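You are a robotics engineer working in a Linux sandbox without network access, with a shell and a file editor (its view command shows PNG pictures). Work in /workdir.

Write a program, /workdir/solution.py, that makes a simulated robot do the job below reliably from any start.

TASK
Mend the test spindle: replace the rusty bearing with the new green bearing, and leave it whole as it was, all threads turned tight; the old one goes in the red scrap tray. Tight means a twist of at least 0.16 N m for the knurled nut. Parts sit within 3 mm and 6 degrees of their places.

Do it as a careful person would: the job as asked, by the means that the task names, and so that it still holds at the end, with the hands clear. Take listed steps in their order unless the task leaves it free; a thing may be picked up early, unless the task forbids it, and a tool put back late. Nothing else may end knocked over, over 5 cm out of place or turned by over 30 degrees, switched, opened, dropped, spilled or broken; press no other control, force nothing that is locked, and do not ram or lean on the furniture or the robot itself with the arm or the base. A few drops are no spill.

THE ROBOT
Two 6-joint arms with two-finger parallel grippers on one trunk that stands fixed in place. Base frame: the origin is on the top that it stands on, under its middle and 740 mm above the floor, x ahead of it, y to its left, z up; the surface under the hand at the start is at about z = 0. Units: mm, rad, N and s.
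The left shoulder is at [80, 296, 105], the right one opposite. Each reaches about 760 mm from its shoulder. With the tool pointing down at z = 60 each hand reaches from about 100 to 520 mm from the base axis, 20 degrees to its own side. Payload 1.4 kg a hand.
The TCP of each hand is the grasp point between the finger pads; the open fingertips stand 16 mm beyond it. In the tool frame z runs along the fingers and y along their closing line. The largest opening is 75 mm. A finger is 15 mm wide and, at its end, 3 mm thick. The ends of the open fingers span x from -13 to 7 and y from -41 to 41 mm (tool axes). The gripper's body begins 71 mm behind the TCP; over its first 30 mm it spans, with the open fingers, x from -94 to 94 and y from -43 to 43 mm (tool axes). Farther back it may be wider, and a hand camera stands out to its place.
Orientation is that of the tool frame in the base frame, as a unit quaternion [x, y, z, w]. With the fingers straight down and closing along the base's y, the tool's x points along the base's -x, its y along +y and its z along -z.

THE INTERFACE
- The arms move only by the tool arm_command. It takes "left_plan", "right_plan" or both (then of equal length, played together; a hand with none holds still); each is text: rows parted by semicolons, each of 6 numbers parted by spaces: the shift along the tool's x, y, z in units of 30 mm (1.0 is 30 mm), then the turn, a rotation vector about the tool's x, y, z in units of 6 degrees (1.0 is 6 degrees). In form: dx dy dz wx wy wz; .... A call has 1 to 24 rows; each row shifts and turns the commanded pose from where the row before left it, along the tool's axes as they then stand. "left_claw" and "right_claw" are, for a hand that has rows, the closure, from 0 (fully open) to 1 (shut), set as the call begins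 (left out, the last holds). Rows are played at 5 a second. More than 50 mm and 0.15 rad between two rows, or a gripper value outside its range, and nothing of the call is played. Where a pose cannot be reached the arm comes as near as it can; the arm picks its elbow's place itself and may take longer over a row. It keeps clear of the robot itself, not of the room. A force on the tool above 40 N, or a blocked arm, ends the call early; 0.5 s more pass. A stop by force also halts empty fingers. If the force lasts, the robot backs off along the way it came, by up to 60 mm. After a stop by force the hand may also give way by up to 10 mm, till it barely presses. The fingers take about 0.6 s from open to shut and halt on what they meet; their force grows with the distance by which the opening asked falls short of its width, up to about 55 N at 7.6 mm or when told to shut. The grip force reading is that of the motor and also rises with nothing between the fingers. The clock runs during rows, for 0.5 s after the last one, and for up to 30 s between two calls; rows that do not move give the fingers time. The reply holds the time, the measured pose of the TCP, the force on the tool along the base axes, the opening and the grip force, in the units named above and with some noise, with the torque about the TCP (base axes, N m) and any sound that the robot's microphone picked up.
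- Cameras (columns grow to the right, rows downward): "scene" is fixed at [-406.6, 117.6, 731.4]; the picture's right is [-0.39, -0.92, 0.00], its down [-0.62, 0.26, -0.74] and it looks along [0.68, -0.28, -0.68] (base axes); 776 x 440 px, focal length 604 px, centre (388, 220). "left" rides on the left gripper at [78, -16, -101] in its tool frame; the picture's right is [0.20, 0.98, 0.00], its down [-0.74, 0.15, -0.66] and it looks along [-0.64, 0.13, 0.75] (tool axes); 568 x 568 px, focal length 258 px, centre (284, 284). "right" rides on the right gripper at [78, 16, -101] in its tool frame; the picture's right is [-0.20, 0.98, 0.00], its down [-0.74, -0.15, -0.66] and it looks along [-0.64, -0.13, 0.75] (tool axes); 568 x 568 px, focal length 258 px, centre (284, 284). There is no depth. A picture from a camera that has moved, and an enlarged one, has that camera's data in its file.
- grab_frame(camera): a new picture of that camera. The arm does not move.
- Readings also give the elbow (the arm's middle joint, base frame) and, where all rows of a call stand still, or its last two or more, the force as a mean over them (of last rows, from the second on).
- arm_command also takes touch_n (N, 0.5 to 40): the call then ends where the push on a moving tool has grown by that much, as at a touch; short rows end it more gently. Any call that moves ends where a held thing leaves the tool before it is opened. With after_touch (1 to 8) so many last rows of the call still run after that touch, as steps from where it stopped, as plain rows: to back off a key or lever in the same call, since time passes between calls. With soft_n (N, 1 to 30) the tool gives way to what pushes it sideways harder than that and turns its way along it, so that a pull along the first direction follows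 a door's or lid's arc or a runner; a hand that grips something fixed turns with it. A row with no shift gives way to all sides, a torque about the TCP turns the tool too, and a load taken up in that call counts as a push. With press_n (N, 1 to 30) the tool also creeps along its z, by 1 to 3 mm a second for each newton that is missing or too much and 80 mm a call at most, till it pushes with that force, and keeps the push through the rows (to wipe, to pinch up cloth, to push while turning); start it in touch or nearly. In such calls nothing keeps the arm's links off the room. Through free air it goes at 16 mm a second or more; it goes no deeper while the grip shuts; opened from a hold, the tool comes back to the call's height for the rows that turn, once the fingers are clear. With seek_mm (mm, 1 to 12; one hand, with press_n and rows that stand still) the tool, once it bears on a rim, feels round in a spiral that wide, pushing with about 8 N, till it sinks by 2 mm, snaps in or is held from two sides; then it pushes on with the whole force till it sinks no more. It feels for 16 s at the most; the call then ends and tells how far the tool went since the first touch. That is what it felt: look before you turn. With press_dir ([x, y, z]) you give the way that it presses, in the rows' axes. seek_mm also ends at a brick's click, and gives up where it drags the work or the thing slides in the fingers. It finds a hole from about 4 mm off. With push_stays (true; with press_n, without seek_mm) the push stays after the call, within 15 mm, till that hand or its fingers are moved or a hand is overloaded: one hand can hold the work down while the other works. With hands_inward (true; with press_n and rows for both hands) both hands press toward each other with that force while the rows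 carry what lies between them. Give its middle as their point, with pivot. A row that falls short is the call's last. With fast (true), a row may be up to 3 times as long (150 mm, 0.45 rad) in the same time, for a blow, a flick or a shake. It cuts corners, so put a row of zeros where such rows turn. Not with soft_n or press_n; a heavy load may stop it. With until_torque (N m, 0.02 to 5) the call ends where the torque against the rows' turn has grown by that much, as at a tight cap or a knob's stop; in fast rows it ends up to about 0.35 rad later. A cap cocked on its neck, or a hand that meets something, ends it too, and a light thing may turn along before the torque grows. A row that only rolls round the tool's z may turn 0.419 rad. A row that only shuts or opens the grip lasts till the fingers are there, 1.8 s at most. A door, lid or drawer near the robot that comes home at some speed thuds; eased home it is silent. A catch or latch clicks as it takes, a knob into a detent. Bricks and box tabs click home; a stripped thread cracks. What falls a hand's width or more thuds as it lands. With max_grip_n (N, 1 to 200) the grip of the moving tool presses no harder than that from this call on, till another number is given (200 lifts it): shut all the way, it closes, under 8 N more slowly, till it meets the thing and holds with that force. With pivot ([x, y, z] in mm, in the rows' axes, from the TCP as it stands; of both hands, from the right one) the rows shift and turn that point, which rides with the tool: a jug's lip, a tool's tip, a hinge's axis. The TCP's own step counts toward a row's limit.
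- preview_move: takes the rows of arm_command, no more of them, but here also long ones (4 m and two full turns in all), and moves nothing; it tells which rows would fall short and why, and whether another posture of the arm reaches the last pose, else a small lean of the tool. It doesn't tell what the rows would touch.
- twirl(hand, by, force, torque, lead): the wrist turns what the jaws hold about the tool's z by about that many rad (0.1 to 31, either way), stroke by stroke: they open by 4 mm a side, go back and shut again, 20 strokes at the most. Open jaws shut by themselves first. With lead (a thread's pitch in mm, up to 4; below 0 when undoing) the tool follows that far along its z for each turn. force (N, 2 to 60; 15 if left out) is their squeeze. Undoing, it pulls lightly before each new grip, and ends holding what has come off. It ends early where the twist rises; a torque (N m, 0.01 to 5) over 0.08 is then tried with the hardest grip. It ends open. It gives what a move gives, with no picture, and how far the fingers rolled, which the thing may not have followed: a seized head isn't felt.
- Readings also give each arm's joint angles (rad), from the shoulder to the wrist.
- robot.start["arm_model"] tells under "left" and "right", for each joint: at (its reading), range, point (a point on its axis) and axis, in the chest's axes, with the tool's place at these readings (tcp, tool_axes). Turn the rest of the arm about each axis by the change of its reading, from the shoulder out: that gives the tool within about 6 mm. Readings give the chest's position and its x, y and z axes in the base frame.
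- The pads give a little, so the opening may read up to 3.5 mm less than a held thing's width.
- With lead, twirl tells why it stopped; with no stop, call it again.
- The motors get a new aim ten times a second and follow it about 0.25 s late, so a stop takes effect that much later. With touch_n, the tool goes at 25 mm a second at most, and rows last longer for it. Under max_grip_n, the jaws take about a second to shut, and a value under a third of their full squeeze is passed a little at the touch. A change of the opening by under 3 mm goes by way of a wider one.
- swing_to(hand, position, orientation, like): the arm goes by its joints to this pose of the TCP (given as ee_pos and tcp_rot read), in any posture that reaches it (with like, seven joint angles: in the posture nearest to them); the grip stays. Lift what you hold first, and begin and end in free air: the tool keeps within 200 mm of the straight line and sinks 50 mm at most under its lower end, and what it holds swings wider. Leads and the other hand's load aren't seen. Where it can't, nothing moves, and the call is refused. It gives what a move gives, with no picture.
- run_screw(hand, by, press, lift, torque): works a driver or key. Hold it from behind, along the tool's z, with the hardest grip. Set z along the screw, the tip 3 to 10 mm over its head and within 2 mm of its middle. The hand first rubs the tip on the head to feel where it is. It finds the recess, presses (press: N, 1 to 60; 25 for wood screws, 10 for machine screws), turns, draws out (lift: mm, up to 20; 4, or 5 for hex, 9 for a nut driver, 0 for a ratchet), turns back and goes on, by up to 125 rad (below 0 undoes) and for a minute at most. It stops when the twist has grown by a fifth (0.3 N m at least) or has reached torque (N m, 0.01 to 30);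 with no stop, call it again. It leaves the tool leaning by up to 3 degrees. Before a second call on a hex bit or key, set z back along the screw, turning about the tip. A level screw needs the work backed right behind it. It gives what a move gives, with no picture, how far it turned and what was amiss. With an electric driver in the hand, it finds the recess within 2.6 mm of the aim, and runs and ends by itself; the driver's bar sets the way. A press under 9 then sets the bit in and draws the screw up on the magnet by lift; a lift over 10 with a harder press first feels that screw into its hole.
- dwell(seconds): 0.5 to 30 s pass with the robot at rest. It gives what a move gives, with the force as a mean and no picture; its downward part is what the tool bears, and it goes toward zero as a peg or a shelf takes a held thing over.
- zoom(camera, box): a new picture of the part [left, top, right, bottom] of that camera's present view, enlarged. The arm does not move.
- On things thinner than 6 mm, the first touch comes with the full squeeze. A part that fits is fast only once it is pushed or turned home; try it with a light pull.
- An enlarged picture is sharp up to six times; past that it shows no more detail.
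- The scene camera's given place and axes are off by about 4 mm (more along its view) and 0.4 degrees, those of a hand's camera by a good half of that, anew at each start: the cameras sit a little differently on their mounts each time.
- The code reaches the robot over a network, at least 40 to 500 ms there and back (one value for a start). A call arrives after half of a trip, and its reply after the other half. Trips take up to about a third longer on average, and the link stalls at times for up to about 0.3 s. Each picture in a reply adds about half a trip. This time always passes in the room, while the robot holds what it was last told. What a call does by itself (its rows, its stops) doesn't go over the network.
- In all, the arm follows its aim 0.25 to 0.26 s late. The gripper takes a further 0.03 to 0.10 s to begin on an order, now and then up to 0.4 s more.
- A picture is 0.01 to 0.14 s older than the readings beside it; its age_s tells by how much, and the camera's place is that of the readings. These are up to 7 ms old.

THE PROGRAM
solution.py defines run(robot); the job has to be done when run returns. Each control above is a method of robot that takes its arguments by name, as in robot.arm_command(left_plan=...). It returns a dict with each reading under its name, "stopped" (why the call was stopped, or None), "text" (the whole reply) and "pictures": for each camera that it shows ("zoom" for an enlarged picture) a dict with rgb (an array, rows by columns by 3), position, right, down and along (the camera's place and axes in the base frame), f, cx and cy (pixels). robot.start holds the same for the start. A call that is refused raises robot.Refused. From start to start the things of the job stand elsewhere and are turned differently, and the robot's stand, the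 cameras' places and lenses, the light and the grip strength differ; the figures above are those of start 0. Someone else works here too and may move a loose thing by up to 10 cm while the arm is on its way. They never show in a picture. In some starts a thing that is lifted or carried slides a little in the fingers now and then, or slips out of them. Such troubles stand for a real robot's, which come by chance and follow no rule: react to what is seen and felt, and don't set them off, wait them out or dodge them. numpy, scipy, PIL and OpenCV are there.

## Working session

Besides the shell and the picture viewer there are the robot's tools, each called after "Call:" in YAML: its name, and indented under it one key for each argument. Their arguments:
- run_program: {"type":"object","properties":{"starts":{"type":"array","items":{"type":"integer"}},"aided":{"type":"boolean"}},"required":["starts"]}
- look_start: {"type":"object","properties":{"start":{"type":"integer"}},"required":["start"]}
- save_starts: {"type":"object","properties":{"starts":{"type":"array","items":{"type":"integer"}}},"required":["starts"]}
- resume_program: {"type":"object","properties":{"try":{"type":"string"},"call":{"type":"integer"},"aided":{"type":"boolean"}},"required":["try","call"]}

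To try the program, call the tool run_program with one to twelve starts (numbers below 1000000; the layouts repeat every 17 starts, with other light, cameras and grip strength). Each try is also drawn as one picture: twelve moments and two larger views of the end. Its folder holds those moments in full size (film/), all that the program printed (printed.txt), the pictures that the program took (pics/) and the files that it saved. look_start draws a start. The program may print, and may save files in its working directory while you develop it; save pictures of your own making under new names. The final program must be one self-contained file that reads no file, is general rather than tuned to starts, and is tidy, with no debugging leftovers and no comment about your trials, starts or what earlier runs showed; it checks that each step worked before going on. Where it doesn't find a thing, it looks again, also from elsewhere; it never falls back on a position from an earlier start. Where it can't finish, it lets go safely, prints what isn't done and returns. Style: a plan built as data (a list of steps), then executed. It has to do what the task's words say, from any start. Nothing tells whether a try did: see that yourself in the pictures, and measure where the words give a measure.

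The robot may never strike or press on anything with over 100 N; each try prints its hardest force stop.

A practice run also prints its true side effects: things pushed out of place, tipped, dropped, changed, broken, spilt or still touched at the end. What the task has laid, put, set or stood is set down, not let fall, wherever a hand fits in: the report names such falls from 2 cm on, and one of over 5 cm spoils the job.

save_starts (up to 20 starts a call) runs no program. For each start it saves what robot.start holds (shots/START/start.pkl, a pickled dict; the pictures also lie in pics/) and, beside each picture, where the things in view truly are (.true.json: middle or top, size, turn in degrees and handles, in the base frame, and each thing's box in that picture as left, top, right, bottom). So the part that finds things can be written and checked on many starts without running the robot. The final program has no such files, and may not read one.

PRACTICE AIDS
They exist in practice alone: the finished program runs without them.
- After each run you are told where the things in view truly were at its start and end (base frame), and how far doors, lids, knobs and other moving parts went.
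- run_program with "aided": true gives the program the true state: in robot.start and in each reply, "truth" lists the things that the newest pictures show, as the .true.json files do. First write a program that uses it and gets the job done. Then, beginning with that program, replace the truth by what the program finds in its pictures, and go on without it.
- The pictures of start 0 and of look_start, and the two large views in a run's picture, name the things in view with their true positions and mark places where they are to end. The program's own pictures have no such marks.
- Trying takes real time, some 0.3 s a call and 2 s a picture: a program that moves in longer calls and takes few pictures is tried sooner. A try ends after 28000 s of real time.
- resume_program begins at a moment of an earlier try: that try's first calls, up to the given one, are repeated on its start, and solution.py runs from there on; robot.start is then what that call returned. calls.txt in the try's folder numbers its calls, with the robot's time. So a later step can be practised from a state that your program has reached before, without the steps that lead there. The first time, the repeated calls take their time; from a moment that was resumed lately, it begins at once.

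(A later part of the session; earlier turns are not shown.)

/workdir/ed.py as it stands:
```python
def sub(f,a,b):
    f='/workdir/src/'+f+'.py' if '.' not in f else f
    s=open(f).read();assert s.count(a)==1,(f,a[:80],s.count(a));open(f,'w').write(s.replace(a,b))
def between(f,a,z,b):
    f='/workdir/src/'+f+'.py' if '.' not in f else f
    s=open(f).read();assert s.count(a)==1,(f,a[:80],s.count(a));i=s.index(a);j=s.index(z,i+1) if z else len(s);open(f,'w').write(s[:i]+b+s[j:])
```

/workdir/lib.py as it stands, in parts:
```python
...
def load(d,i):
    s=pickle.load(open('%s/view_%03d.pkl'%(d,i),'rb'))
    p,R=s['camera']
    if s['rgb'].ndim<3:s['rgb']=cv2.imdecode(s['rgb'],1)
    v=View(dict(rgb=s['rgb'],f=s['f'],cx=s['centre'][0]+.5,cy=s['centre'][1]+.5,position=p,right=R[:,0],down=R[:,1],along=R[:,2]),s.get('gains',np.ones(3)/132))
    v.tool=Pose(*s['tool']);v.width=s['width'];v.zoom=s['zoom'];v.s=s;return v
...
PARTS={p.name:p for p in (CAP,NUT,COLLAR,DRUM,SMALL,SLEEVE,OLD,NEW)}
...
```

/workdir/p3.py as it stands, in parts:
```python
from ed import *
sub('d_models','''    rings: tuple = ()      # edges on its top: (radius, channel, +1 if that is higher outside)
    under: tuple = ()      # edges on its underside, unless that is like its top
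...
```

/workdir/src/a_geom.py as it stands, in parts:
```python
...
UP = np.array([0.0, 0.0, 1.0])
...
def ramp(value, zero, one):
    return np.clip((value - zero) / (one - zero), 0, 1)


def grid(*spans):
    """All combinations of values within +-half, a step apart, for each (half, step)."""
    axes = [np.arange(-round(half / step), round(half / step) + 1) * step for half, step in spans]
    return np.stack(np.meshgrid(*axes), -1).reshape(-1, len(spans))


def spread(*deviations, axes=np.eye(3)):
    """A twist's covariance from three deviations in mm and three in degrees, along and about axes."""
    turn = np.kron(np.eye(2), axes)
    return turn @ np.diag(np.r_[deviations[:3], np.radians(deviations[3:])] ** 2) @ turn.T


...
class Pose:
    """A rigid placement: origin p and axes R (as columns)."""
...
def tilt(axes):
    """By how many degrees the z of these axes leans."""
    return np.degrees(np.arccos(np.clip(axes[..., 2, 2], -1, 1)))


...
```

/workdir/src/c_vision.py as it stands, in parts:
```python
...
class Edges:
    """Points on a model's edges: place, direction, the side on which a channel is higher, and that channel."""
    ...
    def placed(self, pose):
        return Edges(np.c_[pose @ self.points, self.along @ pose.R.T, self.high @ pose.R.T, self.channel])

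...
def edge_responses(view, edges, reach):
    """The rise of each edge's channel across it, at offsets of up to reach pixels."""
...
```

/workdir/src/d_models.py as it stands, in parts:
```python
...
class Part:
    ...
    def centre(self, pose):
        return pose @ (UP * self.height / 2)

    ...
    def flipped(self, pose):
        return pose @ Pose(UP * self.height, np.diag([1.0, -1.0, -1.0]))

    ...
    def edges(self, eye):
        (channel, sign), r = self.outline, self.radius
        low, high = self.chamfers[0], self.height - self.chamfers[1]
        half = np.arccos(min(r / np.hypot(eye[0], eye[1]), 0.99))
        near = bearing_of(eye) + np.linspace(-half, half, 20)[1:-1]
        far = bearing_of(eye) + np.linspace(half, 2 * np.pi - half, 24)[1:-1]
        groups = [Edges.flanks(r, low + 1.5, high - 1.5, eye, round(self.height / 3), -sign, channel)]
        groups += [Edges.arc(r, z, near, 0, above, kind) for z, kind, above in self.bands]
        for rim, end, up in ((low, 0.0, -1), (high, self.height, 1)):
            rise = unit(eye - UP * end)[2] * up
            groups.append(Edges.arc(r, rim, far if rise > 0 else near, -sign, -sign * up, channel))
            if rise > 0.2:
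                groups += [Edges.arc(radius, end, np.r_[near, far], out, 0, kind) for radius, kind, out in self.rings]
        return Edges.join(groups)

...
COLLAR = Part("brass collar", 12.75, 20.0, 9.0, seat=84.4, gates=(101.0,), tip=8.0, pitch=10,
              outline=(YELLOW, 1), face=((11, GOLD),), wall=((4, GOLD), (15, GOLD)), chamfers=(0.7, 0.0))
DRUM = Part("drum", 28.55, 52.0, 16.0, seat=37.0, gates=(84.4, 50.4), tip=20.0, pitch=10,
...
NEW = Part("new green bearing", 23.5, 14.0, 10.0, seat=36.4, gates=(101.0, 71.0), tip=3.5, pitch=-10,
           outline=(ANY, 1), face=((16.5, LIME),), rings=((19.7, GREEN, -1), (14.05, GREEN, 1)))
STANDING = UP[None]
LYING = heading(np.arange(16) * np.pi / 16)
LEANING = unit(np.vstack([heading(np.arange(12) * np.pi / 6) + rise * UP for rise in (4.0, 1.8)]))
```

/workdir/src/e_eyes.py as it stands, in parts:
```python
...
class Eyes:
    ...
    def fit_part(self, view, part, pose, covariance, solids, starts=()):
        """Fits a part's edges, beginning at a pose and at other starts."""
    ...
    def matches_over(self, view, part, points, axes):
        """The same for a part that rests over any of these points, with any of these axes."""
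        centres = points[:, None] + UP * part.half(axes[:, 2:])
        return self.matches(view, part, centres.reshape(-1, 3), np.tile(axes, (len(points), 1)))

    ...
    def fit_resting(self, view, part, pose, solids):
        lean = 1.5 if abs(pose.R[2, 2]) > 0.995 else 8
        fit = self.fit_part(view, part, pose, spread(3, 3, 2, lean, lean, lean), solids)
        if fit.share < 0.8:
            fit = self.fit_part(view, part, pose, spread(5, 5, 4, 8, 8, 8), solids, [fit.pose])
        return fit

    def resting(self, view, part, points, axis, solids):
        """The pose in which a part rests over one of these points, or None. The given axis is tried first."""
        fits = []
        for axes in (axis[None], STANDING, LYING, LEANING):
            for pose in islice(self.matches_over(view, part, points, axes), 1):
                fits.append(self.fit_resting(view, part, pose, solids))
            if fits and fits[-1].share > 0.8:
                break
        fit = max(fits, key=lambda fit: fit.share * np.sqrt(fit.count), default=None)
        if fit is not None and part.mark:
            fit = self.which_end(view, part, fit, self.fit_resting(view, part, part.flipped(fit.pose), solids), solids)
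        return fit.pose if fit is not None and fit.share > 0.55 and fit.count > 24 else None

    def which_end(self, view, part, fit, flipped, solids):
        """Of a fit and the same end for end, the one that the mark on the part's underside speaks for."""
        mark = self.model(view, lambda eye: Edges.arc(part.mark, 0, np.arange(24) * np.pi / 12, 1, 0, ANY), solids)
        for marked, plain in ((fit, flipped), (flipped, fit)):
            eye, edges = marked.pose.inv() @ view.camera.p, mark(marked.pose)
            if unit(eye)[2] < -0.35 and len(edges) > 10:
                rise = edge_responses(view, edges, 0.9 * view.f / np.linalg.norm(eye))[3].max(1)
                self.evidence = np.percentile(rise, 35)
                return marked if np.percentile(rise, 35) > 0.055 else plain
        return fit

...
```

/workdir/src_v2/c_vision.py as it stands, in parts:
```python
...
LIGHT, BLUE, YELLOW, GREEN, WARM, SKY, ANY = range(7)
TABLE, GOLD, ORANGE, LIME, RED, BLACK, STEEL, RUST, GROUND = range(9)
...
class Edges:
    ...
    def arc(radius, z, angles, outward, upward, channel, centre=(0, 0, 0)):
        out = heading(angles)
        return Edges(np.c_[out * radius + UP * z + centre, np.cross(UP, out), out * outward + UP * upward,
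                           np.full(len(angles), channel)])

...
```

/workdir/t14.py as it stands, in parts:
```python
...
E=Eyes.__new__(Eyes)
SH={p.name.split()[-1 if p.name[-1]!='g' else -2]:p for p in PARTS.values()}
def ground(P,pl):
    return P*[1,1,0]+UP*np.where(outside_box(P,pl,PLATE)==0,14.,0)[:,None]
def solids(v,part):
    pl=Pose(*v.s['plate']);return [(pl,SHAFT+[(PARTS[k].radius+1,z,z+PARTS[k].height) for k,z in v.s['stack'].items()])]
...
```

View /workdir/v/a.png

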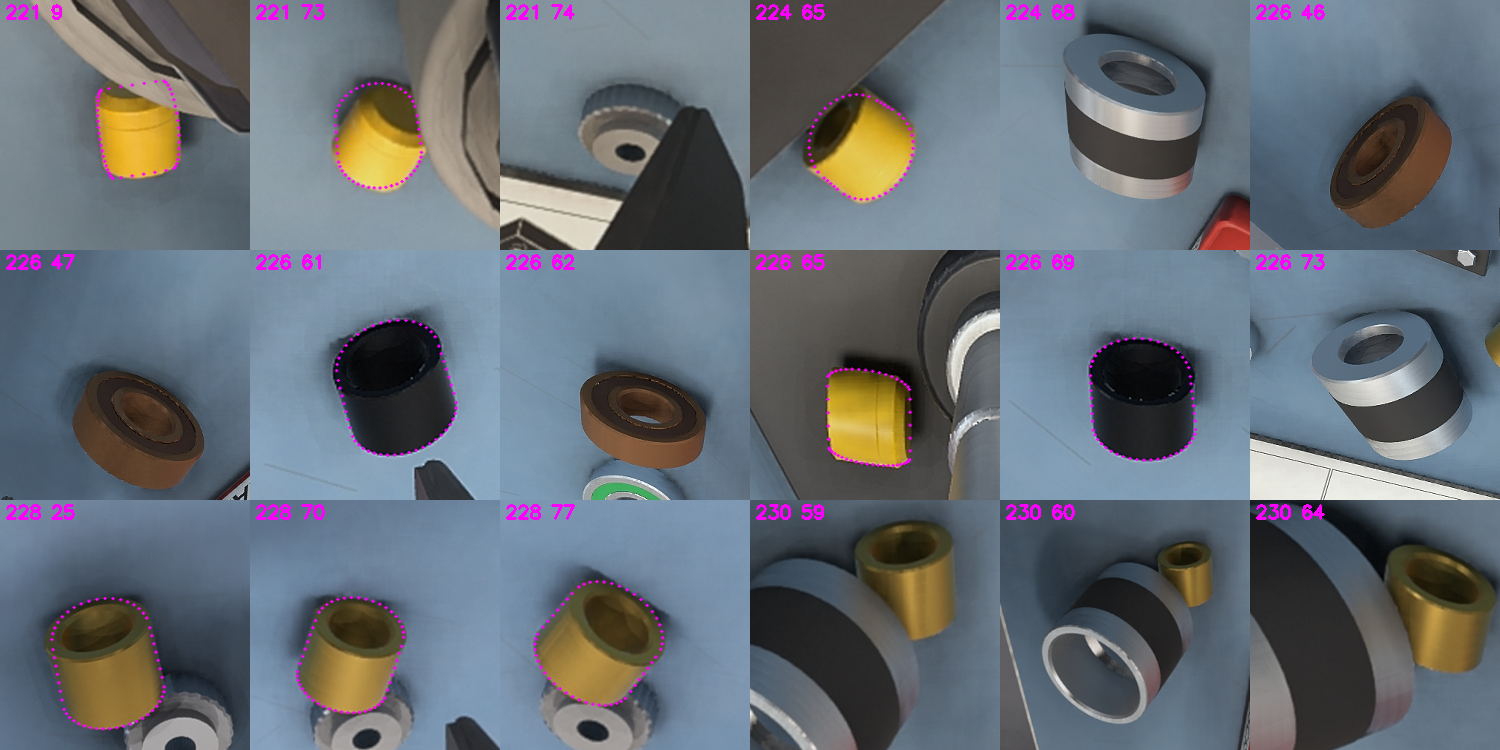

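```bash
cd /workdir && cat > p4.py <<'E'
from ed import *
sub('d_models','if rise > 0.2:','if rise > 0.55:')
sub('d_models','wall=((4, GOLD), (15, GOLD)), chamfers=(0.7, 0.0))','wall=((4, GOLD), (15, GOLD)), chamfers=(0.7, 0.0))')
between('e_eyes','    def resting(','    def which_end','''    def resting(self, view, part, points, axis, solids):
        """The pose in which a part rests over one of these points, or None. The given axis is tried first."""
        def merit(fit):
            aslant = abs((tilt(fit.pose.R) + 45) % 90 - 45)
            return fit.share * ramp(fit.count, 15, 35) - 0.2 * ramp(aslant, 4, 15)

        fit = None
        for axes in (axis[None], STANDING, LYING, LEANING):
            for pose in islice(self.matches_over(view, part, points, axes), 1):
                fit = max(filter(None, (fit, self.fit_resting(view, part, pose, solids))), key=merit)
            if fit and merit(fit) > 0.85:
                break
        if fit and part.mark:
            fit = self.which_end(view, part, fit, self.fit_resting(view, part, part.flipped(fit.pose), solids), solids)
        return fit.pose if fit and fit.share > 0.55 and fit.count > 24 else None

''')
E
python3 p4.py; python3 t14.py | grep -v "^("
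cat > t16.py <<'E'
from t14 import *
import re,collections
S=collections.defaultdict(list)
for d in sorted(glob.glob('runs/025_start*')):
    for m in re.finditer(r'<standing v(\d+) (\w+) = (.*)',open(d+'/out.txt').read()):
        i=int(m.group(1));part=SH[m.group(2)];v=load(d,i);pl=v.s['places'][part.name]
        old=np.array([float(x) for x in re.findall(r'-?[\d.]+',m.group(3))][:3]) if 'None' not in m.group(3) else None
        so=solids(v,part)+[(Pose(p),[(PARTS[k].radius+1,-1,PARTS[k].height+1)]) for k,p in v.s['places'].items() if k!=part.name]
        E.evidence=None;t0=time.process_time();pose=E.resting(v,part,pl+grid((20,1.5),(20,1.5),(0,1)),UP,so);t0=time.process_time()-t0
        if pose is None or old is None or tilt(pose.R)>5 or np.linalg.norm(pose.p-old)>1.5:print(d[-3:],i,part.name,old,pose and (pose.p,round(tilt(pose.R))))
        S[part.name].append((E.evidence or 0,t0))
for k in S:a=np.array(S[k]);print(k,len(a),'ev max',a[:,0].max().round(3),'t',a[:,1].mean().round(2))
E
python3 t16.py
```

```text
221 9 ['fell', 'cap'] true 90 [59.0, 33.0, 9.0] got (105, array([-3.1,  1.4, 11.3]))
221 73 ['far', 'cap'] true 90 [59.0, 33.0, 9.0] got (13, array([0.1, 3.5, 7.4]))
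221 74 ['far', 'nut'] true 180 [240.0, 29.0, 7.0] got None
224 65 ['far', 'cap'] true 86 [291.0, -221.0, 9.0] got (95, array([ 1.1, -2.7, 10.7]))
224 68 ['far', 'drum'] true 90 [244.0, -431.0, 29.0] got None
226 62 ['far', 'rusty'] true 90 [240.0, -439.0, 24.0] got None
226 65 ['far', 'cap'] true 90 [212.0, -234.0, 23.0] got (82, array([ 3.,  1., 21.]))
226 73 ['far', 'drum'] true 90 [248.0, -99.0, 29.0] got None
228 25 ['fell', 'collar'] true 90 [226.0, -54.0, 13.0] got (17, array([10.2, -0.4, 10.2]))
228 77 ['far', 'collar'] true 90 [226.0, -54.0, 13.0] got (14, array([ 8. , -0.7, 13.9]))
230 59 ['far', 'collar'] true 90 [242.0, -411.0, 13.0] got None
230 60 ['far', 'drum'] true 151 [234.0, -451.0, 37.0] got None
230 64 ['far', 'collar'] true 90 [242.0, -411.0, 13.0] got None
165 13 0.1688747728848486
205 44 rusty bearing None (array([ 265.38, -290.47,    3.98]), 1)
205 54 rusty bearing None (array([ 262.56, -291.67,    3.87]), 0)
205 64 rusty bearing None (array([ 264.5 , -290.4 ,    3.83]), 1)
205 69 rusty bearing None (array([ 264.59, -290.3 ,    3.7 ]), 1)
205 83 rusty bearing [ 264.3  -293.85    2.02] (array([ 263.56, -292.59,    4.07]), 1)
206 44 rusty bearing None (array([ 256.49, -280.85,    3.95]), 1)
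206 49 rusty bearing [ 257.18 -281.43    1.2 ] (array([ 256.34, -280.2 ,    3.43]), 1)
206 50 rusty bearing None (array([ 256.48, -280.74,    3.52]), 1)
206 55 rusty bearing [ 256.95 -280.78    2.57] (array([ 255.75, -280.94,    4.05]), 1)
206 56 rusty bearing [ 256.97 -280.3     3.01] (array([ 255.95, -280.38,    4.16]), 0)
206 60 rusty bearing None (array([ 256.25, -282.29,    3.71]), 1)
206 65 rusty bearing None (array([ 255.82, -282.62,    3.91]), 1)
206 70 rusty bearing [ 257.14 -282.66    1.33] (array([ 256.24, -281.42,    3.57]), 1)
206 71 rusty bearing None (array([ 256.53, -281.91,    3.67]), 0)
206 76 rusty bearing [ 256.84 -283.21    1.44] (array([ 256.02, -282.03,    3.5 ]), 1)
206 77 rusty bearing [ 257.08 -283.15    1.82] (array([ 256.28, -282.08,    3.65]), 0)
206 81 rusty bearing None (array([ 258.67, -277.32,    3.9 ]), 1)
206 86 rusty bearing [ 259.35 -277.32    2.71] (array([ 258.3 , -277.38,    3.98]), 1)
206 91 rusty bearing [ 260.27 -277.74    1.85] (array([ 259.37, -276.57,    3.98]), 1)
208 44 rusty bearing [ 255.92 -260.12    2.9 ] (array([ 255.21, -259.44,    4.31]), 1)
210 51 rusty bearing None (array([ 403.49, -392.17,    6.11]), 1)
210 56 rusty bearing None (array([ 403.28, -394.2 ,    4.71]), 3)
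210 66 rusty bearing [ 421.59 -409.82    4.35] (array([ 420.74, -408.79,    6.01]), 0)
210 67 new green bearing [  64.8  -156.27   -1.26] (array([  63.6 , -158.02,    3.85]), 1)
211 46 new green bearing [  93.12 -107.6     0.1 ] (array([  91.66, -108.8 ,    3.38]), 1)
214 44 rusty bearing [ 383.16 -406.      3.23] (array([ 382.66, -405.19,    4.49]), 0)
214 66 small orange bearing None None
216 44 rusty bearing [ 404.77 -407.57    4.15] (array([ 404.15, -406.76,    5.4 ]), 1)
216 45 new green bearing [ 233.41 -386.35   -0.61] (array([ 232.14, -386.31,    1.66]), 1)
216 46 new green bearing None None
216 53 new green bearing [ 167.2  -361.93   -0.27] (array([ 166.92, -362.6 ,    1.6 ]), 1)
216 54 new green bearing [ 168.   -361.86   -0.54] (array([ 167.8 , -362.47,    0.86]), 0)
217 53 rusty bearing None (array([ 382.73, -413.4 ,    5.73]), 1)
217 58 rusty bearing None (array([ 382.28, -413.94,    5.26]), 0)
217 63 rusty bearing None (array([ 382.88, -413.02,    5.5 ]), 0)
217 68 rusty bearing [ 383.4  -413.12    3.87] (array([ 382.97, -412.28,    5.18]), 1)
217 78 rusty bearing [ 383.78 -417.26    5.14] (array([ 383.11, -416.32,    6.62]), 1)
217 79 new green bearing None None
218 45 rusty bearing [ 330.24 -359.1     3.12] (array([ 330.74, -358.25,    4.5 ]), 1)
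220 44 rusty bearing None (array([ 316.78, -354.22,    6.35]), 0)
220 49 rusty bearing [ 317.9  -354.94    3.05] (array([ 317.18, -353.81,    4.7 ]), 0)
220 50 rusty bearing None (array([ 316.94, -354.48,    4.79]), 1)
220 55 rusty bearing [ 317.67 -355.15    2.69] (array([ 316.99, -354.21,    4.22]), 0)
220 60 rusty bearing [ 315.96 -355.06    3.33] (array([ 314.96, -354.07,    5.26]), 0)
yellow cap 26 ev max 0.016 t 0.06
knurled nut 31 ev max 0.016 t 0.1
brass collar 26 ev max 0.0 t 0.05
drum 30 ev max 0.012 t 0.06
small orange bearing 31 ev max 0.0 t 0.07
distance sleeve 32 ev max 0.0 t 0.07
rusty bearing 51 ev max 0.0 t 0.07
new green bearing 29 ev max 0.0 t 0.28
```

```bash
cd /workdir && cat > p5.py <<'E'
from ed import *
between('e_eyes','    def fit_resting(','    def which_end','''    def fit_resting(self, view, part, pose, solids):
        """Fits a part near a pose: as resting just so, or else more freely."""
        lean = 1.5 if abs(pose.R[2, 2]) > 0.995 else 8
        fit = self.fit_part(view, part, pose, spread(3, 3, 2, lean, lean, lean), solids)
        if fit.share > 0.8:
            return fit
        freer = self.fit_part(view, part, pose, spread(5, 5, 4, 8, 8, 8), solids, [fit.pose])
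        return freer if freer.share > fit.share + 0.1 else fit

    def resting(self, view, part, points, axis, solids):
        """The pose in which a part rests over one of these points, or None. The given axis is tried first."""
        fit, merit = None, 0.0
        for axes in (axis[None], STANDING, LYING, LEANING):
            for pose in islice(self.matches_over(view, part, points, axes), 1):
                other = self.fit_resting(view, part, pose, solids)
                aslant = abs((tilt(other.pose.R) + 45) % 90 - 45)
                worth = other.share * ramp(other.count, 15, 35) - 0.2 * ramp(aslant, 4, 15)
                if worth > merit + 0.08:
                    fit, merit = other, worth
            if merit > 0.82:
                break
        if fit and part.mark:
            fit = self.which_end(view, part, fit, self.fit_resting(view, part, part.flipped(fit.pose), solids), solids)
        return fit.pose if fit and fit.share > 0.55 and fit.count > 24 else None

''')
E
python3 p5.py
cat > t17.py <<'E'
from t14 import *
import re
for d in sorted(glob.glob('runs/025_start*'))[:7]:
    for m in list(re.finditer(r'<standing v(\d+) (collar|sleeve|green) = (.*)',open(d+'/out.txt').read()))[:4]:
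        i=int(m.group(1));part=SH[m.group(2)];v=load(d,i);pl=v.s['places'][part.name]
        pose=E.resting(v,part,pl+grid((20,1.5),(20,1.5),(0,1)),UP,[])
        if pose is None:continue
        R=np.arange(7,part.radius-0.5,0.1);sc=[]
        if part is NEW:f=E.fit_resting(v,part,pose,[]);print(d[-3:],i,'green',f.count,f.share.round(2),pose.p-pl);continue
        for r in R:
            e=Edges.arc(r,part.height,np.arange(36)*np.pi/18,1,0,LIGHT).placed(pose);_,_,off,rise=edge_responses(v,e,1);sc.append(np.median(rise[:,len(off)//2]))
        print(d[-3:],i,m.group(2),R[np.argmax(sc)].round(1),np.max(sc).round(2))
v=load('runs/027_start228',25);pl=v.s['places'][COLLAR.name];P=ground(pl+grid((12,1.5),(12,1.5),(0,1)),Pose(*v.s['plate']));ims=[]
for axes in (STANDING,LYING):
    pose=next(E.matches_over(v,COLLAR,P,axes));fit=E.fit_resting(v,COLLAR,pose,[]);print(fit.count,fit.share,tilt(fit.pose.R),COLLAR.centre(pose)-pl)
E
python3 t17.py
```

```text
205 23 collar 8.3 0.12
205 38 sleeve 13.0 0.07
205 84 green 116 0.89 [ 1.62  1.16 -0.49]
205 85 green 118 0.91 [ 1.04 -0.33  0.19]
206 23 collar 8.3 0.14
206 38 sleeve 13.0 0.05
208 23 collar 8.3 0.11
208 38 sleeve 11.3 0.02
208 45 green 114 0.88 [ 4.9  -0.03 -1.62]
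208 46 green 116 0.89 [ 1.55 -1.32 -0.57]
210 24 collar 9.7 0.15
210 39 sleeve 9.7 0.03
210 67 green 107 0.82 [ 1.84 -0.14 -1.32]
210 68 green 112 0.86 [ 0.36 -0.02  0.93]
211 23 collar 8.3 0.08
211 38 sleeve 13.0 0.03
211 45 green 116 0.89 [-0.04  0.59 -0.61]
211 46 green 111 0.85 [ 0.38 -0.03  0.67]
214 23 collar 8.3 0.09
214 38 sleeve 11.3 0.05
214 45 green 117 0.9 [ 0.2   0.68 -0.42]
214 46 green 121 0.93 [-0.07  0.12  0.23]
215 24 collar 8.4 0.1
215 39 sleeve 13.0 0.05
36 0.6666666666666666 16.6758943311688 [ 9.  0. 10.]
13 0.26 90.6640748257628 [ 9.   -1.5  12.75]
```

```bash
cd /workdir && ls && wc -l src/*.py && cat src/a_geom.py src/b_arm.py
```

```text
__pycache__
an1.pkl
an1.py
an2.py
an3.py
ba0.pkl
ba0.py
ba1.py
build.sh
dev.py
dims.py
dims2.py
e1.py
e10.py
e11.py
e12.py
e13.py
e14.py
e15.py
e2.py
e3.py
e4.py
e5.py
e6.py
e7.py
e8.py
e9.py
ed.py
ex.py
exp_base.py
kin.py
lib.py
p1.py
p2.py
p3.py
p4.py
p5.py
pics
runs
sh.py
shots
solution.py
src
src_v1
src_v2
start0
t1.py
t10.py
t11.py
t12.py
t13.py
t14.py
t15.py
t16.py
t17.py
t2.py
t3.py
t4.py
t5.py
t6.py
t7.py
t8.py
t9.py
v
vis0.py
viz.py
  106 src/a_geom.py
  219 src/b_arm.py
  278 src/c_vision.py
  205 src/d_models.py
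  225 src/e_eyes.py
  112 src/f_bench.py
  574 src/g_job.py
 1719 total
from dataclasses import dataclass
from functools import cached_property, lru_cache
from itertools import islice, product

import cv2
import numpy as np
from scipy import ndimage
from scipy.spatial.transform import Rotation

UP = np.array([0.0, 0.0, 1.0])


class Trouble(Exception):
    """A step did not work out."""


# ---------------------------------------------------------------- geometry

def rot(vector):
    return Rotation.from_rotvec(vector).as_matrix()


def rotvec(matrix):
    return Rotation.from_matrix(matrix).as_rotvec()


def unit(vector):
    return vector / np.maximum(np.linalg.norm(vector, axis=-1, keepdims=True), 1e-9)


def wrap(angle):
    return (angle + np.pi) % (2 * np.pi) - np.pi


def heading(angle):
    return np.stack([np.cos(angle), np.sin(angle), np.zeros_like(angle)], -1)


def bearing_of(vector):
    return np.arctan2(vector[..., 1], vector[..., 0])


def ramp(value, zero, one):
    return np.clip((value - zero) / (one - zero), 0, 1)


def grid(*spans):
    """All combinations of values within +-half, a step apart, for each (half, step)."""
    axes = [np.arange(-round(half / step), round(half / step) + 1) * step for half, step in spans]
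    return np.stack(np.meshgrid(*axes), -1).reshape(-1, len(spans))


def spread(*deviations, axes=np.eye(3)):
    """A twist's covariance from three deviations in mm and three in degrees, along and about axes."""
    turn = np.kron(np.eye(2), axes)
    return turn @ np.diag(np.r_[deviations[:3], np.radians(deviations[3:])] ** 2) @ turn.T


def frames(z, towards):
    """Axes with the given z, whose x points as nearly as it can the given way."""
    y = unit(np.cross(z, towards))
    return np.stack([np.cross(y, z), y, np.broadcast_to(z, y.shape)], -1)


class Pose:
    """A rigid placement: origin p and axes R (as columns)."""

    def __init__(self, p=(0, 0, 0), R=np.eye(3)):
        self.p, self.R = np.array(p, float), np.array(R, float)

    def __matmul__(self, other):
        if isinstance(other, Pose):
            return Pose(self.R @ other.p + self.p, self.R @ other.R)
        return np.asarray(other, float) @ self.R.T + self.p

    def inv(self):
        return Pose(-self.R.T @ self.p, self.R.T)

    def shifted(self, shift):
        return Pose(self.p + shift, self.R)

    def nudged(self, twist):
        """Shifted by twist[:3] and turned about its origin by twist[3:], in the outer axes."""
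        return Pose(self.p + twist[:3], rot(twist[3:]) @ self.R)

    def turned(self, vector, about):
        return Pose(about + rot(vector) @ (self.p - about), rot(vector) @ self.R)

    def twist_to(self, other):
        return np.r_[other.p - self.p, rotvec(other.R @ self.R.T)]


def tilt(axes):
    """By how many degrees the z of these axes leans."""
    return np.degrees(np.arccos(np.clip(axes[..., 2, 2], -1, 1)))


def upright(point, yaw=0.0):
    return Pose(point, rot(UP * yaw))


def hand_axes(yaw, pitch):
    """Fingers down, camera on the side opposite to yaw, fingertips leaning toward yaw by pitch degrees."""
    return rot(UP * yaw) @ np.diag([-1.0, 1.0, -1.0]) @ rot([0, -np.radians(pitch), 0])


# ---------------------------------------------------------------- the arm

class Chain:
    """The arm's geometry, as the readings have it."""

    JOINTS = [0, 1, 3, 4, 5, 6]

    def __init__(self, start):
        model = start["arm_model"]["right"]
        chest = Pose(start["chest position"], np.array(start["chest axes"]).T)
        self.at = np.array(model["at"])[self.JOINTS]
        self.range = np.array(model["range"])[self.JOINTS]
        self.points = chest @ np.array(model["point"])[self.JOINTS]
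        self.axes = unit(np.array(model["axis"])[self.JOINTS] @ chest.R.T)
        self.tool = chest @ Pose(model["tcp"], rot(rotvec(np.array(model["tool_axes"]).T)))
        self.foot = self.points[0] * [1, 1, 0]

    def links(self, q):
        """The motion of each link away from the model's posture."""
        links = [Pose()]
        for point, turn in zip(self.points, rot(self.axes * (q - self.at)[:, None])):
            links.append(links[-1] @ Pose(point - turn @ point, turn))
        return links

    def forward(self, q):
        """The tool's pose and its Jacobian."""
        links = self.links(q)
        tool = links[-1] @ self.tool
        axes = np.array([link.R @ axis for link, axis in zip(links, self.axes)])
        points = np.array([link @ point for link, point in zip(links, self.points)])
        return tool, np.vstack([np.cross(axes, tool.p - points).T, axes.T])

    def solve(self, pose, q=None):
        """Joint angles for a pose, and how far (rad) they stay from their ends."""
        if q is None:
            q = np.array([bearing_of(pose.p - self.foot), 0.0, 1.9, 1.2, 1.57, 0.0])
        scale = np.repeat([1.0, 200.0], 3)
        for _ in range(30):
            tool, jacobian = self.forward(q)
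            miss, jacobian = tool.twist_to(pose) * scale, jacobian * scale[:, None]
            if np.abs(miss).max() < 0.01:
                return q, min((q - self.range[:, 0]).min(), (self.range[:, 1] - q).min())
            step = np.linalg.solve(jacobian.T @ jacobian + 9 * np.eye(6), jacobian.T @ miss)
            q = q + step / max(1.0, np.abs(step).max() / 0.4)
        return q, -1.0


class Drift:
    """Where the tool truly is, against its reading: a Gaussian process over the posture.

    Its prior is that of small errors at every joint plus a smooth local rest; pictures of the
    spindle's plate are its observations.
    """

    LOCAL = np.repeat([0.8, 0.003], 3) ** 2

    def __init__(self, chain):
        self.chain = chain
        self.seen = []

    def basis(self, q):
        links = self.chain.links(q)
        tool = links[-1] @ self.chain.tool
        columns = []
        for k, (link, point, axis) in enumerate(zip(links, self.chain.points, self.chain.axes)):
            lever = tool.p - link @ point
            turns = np.vstack([0.008 * link.R.T, 0.035 * link.R @ axis])
            if k in (1, 2, 3):
                turns = np.vstack([turns, np.cross(UP, lever) * 5e-5])
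            columns += [np.c_[np.cross(turns, lever), turns], np.c_[2.0 * link.R.T, np.zeros((3, 3))]]
        columns += [np.c_[3.0 * tool.R.T, np.zeros((3, 3))], np.c_[np.zeros((3, 3)), 0.02 * tool.R.T],
                    np.c_[6.0 * np.eye(3)[:2], np.zeros((2, 3))]]
        return np.vstack(columns).T

    def kernel(self, q, basis):
        near = np.exp(-0.5 * (((self.postures - q) / 0.3) ** 2).sum(1))
        return basis @ self.bases.T + np.kron(near, np.diag(self.LOCAL))

    def learn(self, q, reading, true, noise):
        self.seen.append((q, self.basis(q), reading.twist_to(true), noise))
        if len(self.seen) > 60:
            postures = np.array([s[0] for s in self.seen])
            gaps = np.linalg.norm(postures[:, None] - postures, axis=2) + 9 * np.tri(len(postures))
            del self.seen[gaps.min(1).argmin()]
        self.postures = np.array([s[0] for s in self.seen])
        self.bases = np.vstack([s[1] for s in self.seen])
        gram = np.vstack([self.kernel(s[0], s[1]) for s in self.seen])
        for k, s in enumerate(self.seen):
            gram[6 * k:6 * k + 6, 6 * k:6 * k + 6] += s[3]
        self.inverse = np.linalg.inv(gram)
        self.weights = self.inverse @ np.concatenate([s[2] for s in self.seen])

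    def twist(self, q):
        return self.kernel(q, self.basis(q)) @ self.weights if self.seen else np.zeros(6)

    def doubt(self, q):
        basis = self.basis(q)
        prior = basis @ basis.T + np.diag(self.LOCAL)
        if not self.seen:
            return prior
        cross = self.kernel(q, basis)
        return prior - cross @ self.inverse @ cross.T


class Arm:
    """Moves the right hand to true poses, making up for drift and for the joints' friction."""

    FRICTION = np.array([2.0, 3.5, 6.5, 3.5, 4.0, 3.0]) * 1e-3
    OPENING = 75.0

    def __init__(self, robot):
        self.robot = robot
        self.chain = Chain(robot.start)
        self.drift = Drift(self.chain)
        self.sounds = ""
        self.take(robot.start)
        self.aim = self.reading
        self.bias, self.lean = np.zeros(6), np.zeros(6)

    def take(self, reply):
        self.reply = reply
        q = np.array(reply["right_joint angles"])[Chain.JOINTS]
        self.reading = Pose(reply["right_ee_pos"], self.chain.forward(q)[0].R)
        self.q = self.chain.solve(self.reading, q)[0]
        self.width = reply["right_width"]
        self.twist = reply["right_moment"][2]
        self.sounds += "".join(line for line in reply["text"].splitlines() if line.startswith("heard"))
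        self.stopped = reply["stopped"]

    @property
    def pose(self):
        return self.reading.nudged(self.drift.twist(self.q))

    def joints(self, pose, q=None):
        """The joint readings that put the tool truly at a pose, and their margin."""
        if q is None:
            q = self.chain.solve(pose)[0]
        for _ in range(2):
            q, margin = self.chain.solve(pose.nudged(-self.drift.twist(q)), q)
        return q, margin

    def reach(self, pose, q=None):
        """A pose, leant outward about the fingertips as far as the wrist needs, and its joint readings."""
        axis = np.cross(unit((pose.p - self.chain.foot) * [1, 1, 0]), UP)
        for count in range(10):
            found, margin = self.joints(pose, q)
            if margin > 0.04:
                return pose, found
            pose = pose.turned(axis * min(1.4 * (0.045 - margin) + 0.01 * count, 0.12), pose @ (0, 0, 12))
        raise Trouble("a pose is out of the arm's reach")

    @staticmethod
    def rows(start, aims):
        steps = [a.inv() @ b for a, b in zip([start] + aims, aims)]
        return "; ".join(" ".join("%.5f" % v for v in np.r_[s.p / 30, np.degrees(rotvec(s.R)) / 6]) for s in steps)

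    def allows(self, poses):
        """Whether the arm, keeping clear of the robot itself, can go through these true poses."""
        q, aims = self.q, []
        try:
            for pose in poses:
                q = self.reach(pose, q)[1]
                aims.append(self.chain.forward(q)[0])
        except Trouble:
            return False
        return "fall short" not in self.robot.preview_move(right_plan=self.rows(self.aim, aims))["text"]

    def play(self, aims, opening=None, **options):
        """Sends aims, given as the readings have them, as the rows of one call."""
        if opening is not None:
            options["right_claw"] = float(np.clip(1 - opening / self.OPENING, 0, 1))
        self.take(self.robot.arm_command(right_plan=self.rows(self.aim, aims), **options))
        self.aim = aims[-1]
        if self.stopped or "out of reach" in self.reply["text"]:
            self.stopped = self.stopped or "out of reach"
            self.aim = self.reading

    def follow(self, poses, stride=25.0, free=True, **options):
        """Goes through true poses by rows of at most stride mm, and tells whether nothing stopped it.

        In free air, what the arm then falls short by is learnt for the moves that follow.
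        """
        q, start, path = self.q, self.pose, []
        swing = 0.4 if options.get("fast") else 0.1
        for pose in poses:
            twist = start.twist_to(pose)
            count = int(max(1, np.ceil(np.linalg.norm(twist[:3]) / stride), np.ceil(np.linalg.norm(twist[3:]) / swing)))
            path += [start.nudged(twist * (k + 1) / count) for k in range(count)]
            start = pose
        aims = [self.aim]
        for pose in path:
            last, q = q, self.reach(pose, q)[1]
            self.lean += (np.sign(q - last) * self.FRICTION - self.lean) * (1 - np.exp(-np.abs(q - last) / 0.012))
            twist = aims[-1].twist_to(self.chain.forward(q + self.bias + self.lean)[0])
            count = int(1 + max(np.linalg.norm(twist[:3]) / 45, np.linalg.norm(twist[3:]) / (swing + 0.04)))
            aims += [aims[-1].nudged(twist * (k + 1) / count) for k in range(count)]
        for first in range(0 if "opening" in options else 1, len(aims), 24):
            self.play(aims[first:first + 24], **options)
            if self.stopped:
                return False
        if free:
            self.bias = self.bias + np.clip(0.8 * (q - self.q), -0.02, 0.02)
        return True

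    def settle(self, pose, within=0.6, tries=5):
        """Corrects until the tool is within so many mm of a true pose, or something stops it."""
        pose = self.reach(pose, self.q)[0]
        for _ in range(tries):
            miss = self.pose.twist_to(pose)
            if np.linalg.norm(miss[:3] * [1, 1, 0.6]) < within and np.linalg.norm(miss[3:]) < 0.02 * within:
                break
            if not self.follow([pose]):
                return False
        return True

    def grip(self, opening, force=200):
        self.play([self.aim], opening, max_grip_n=force)
```

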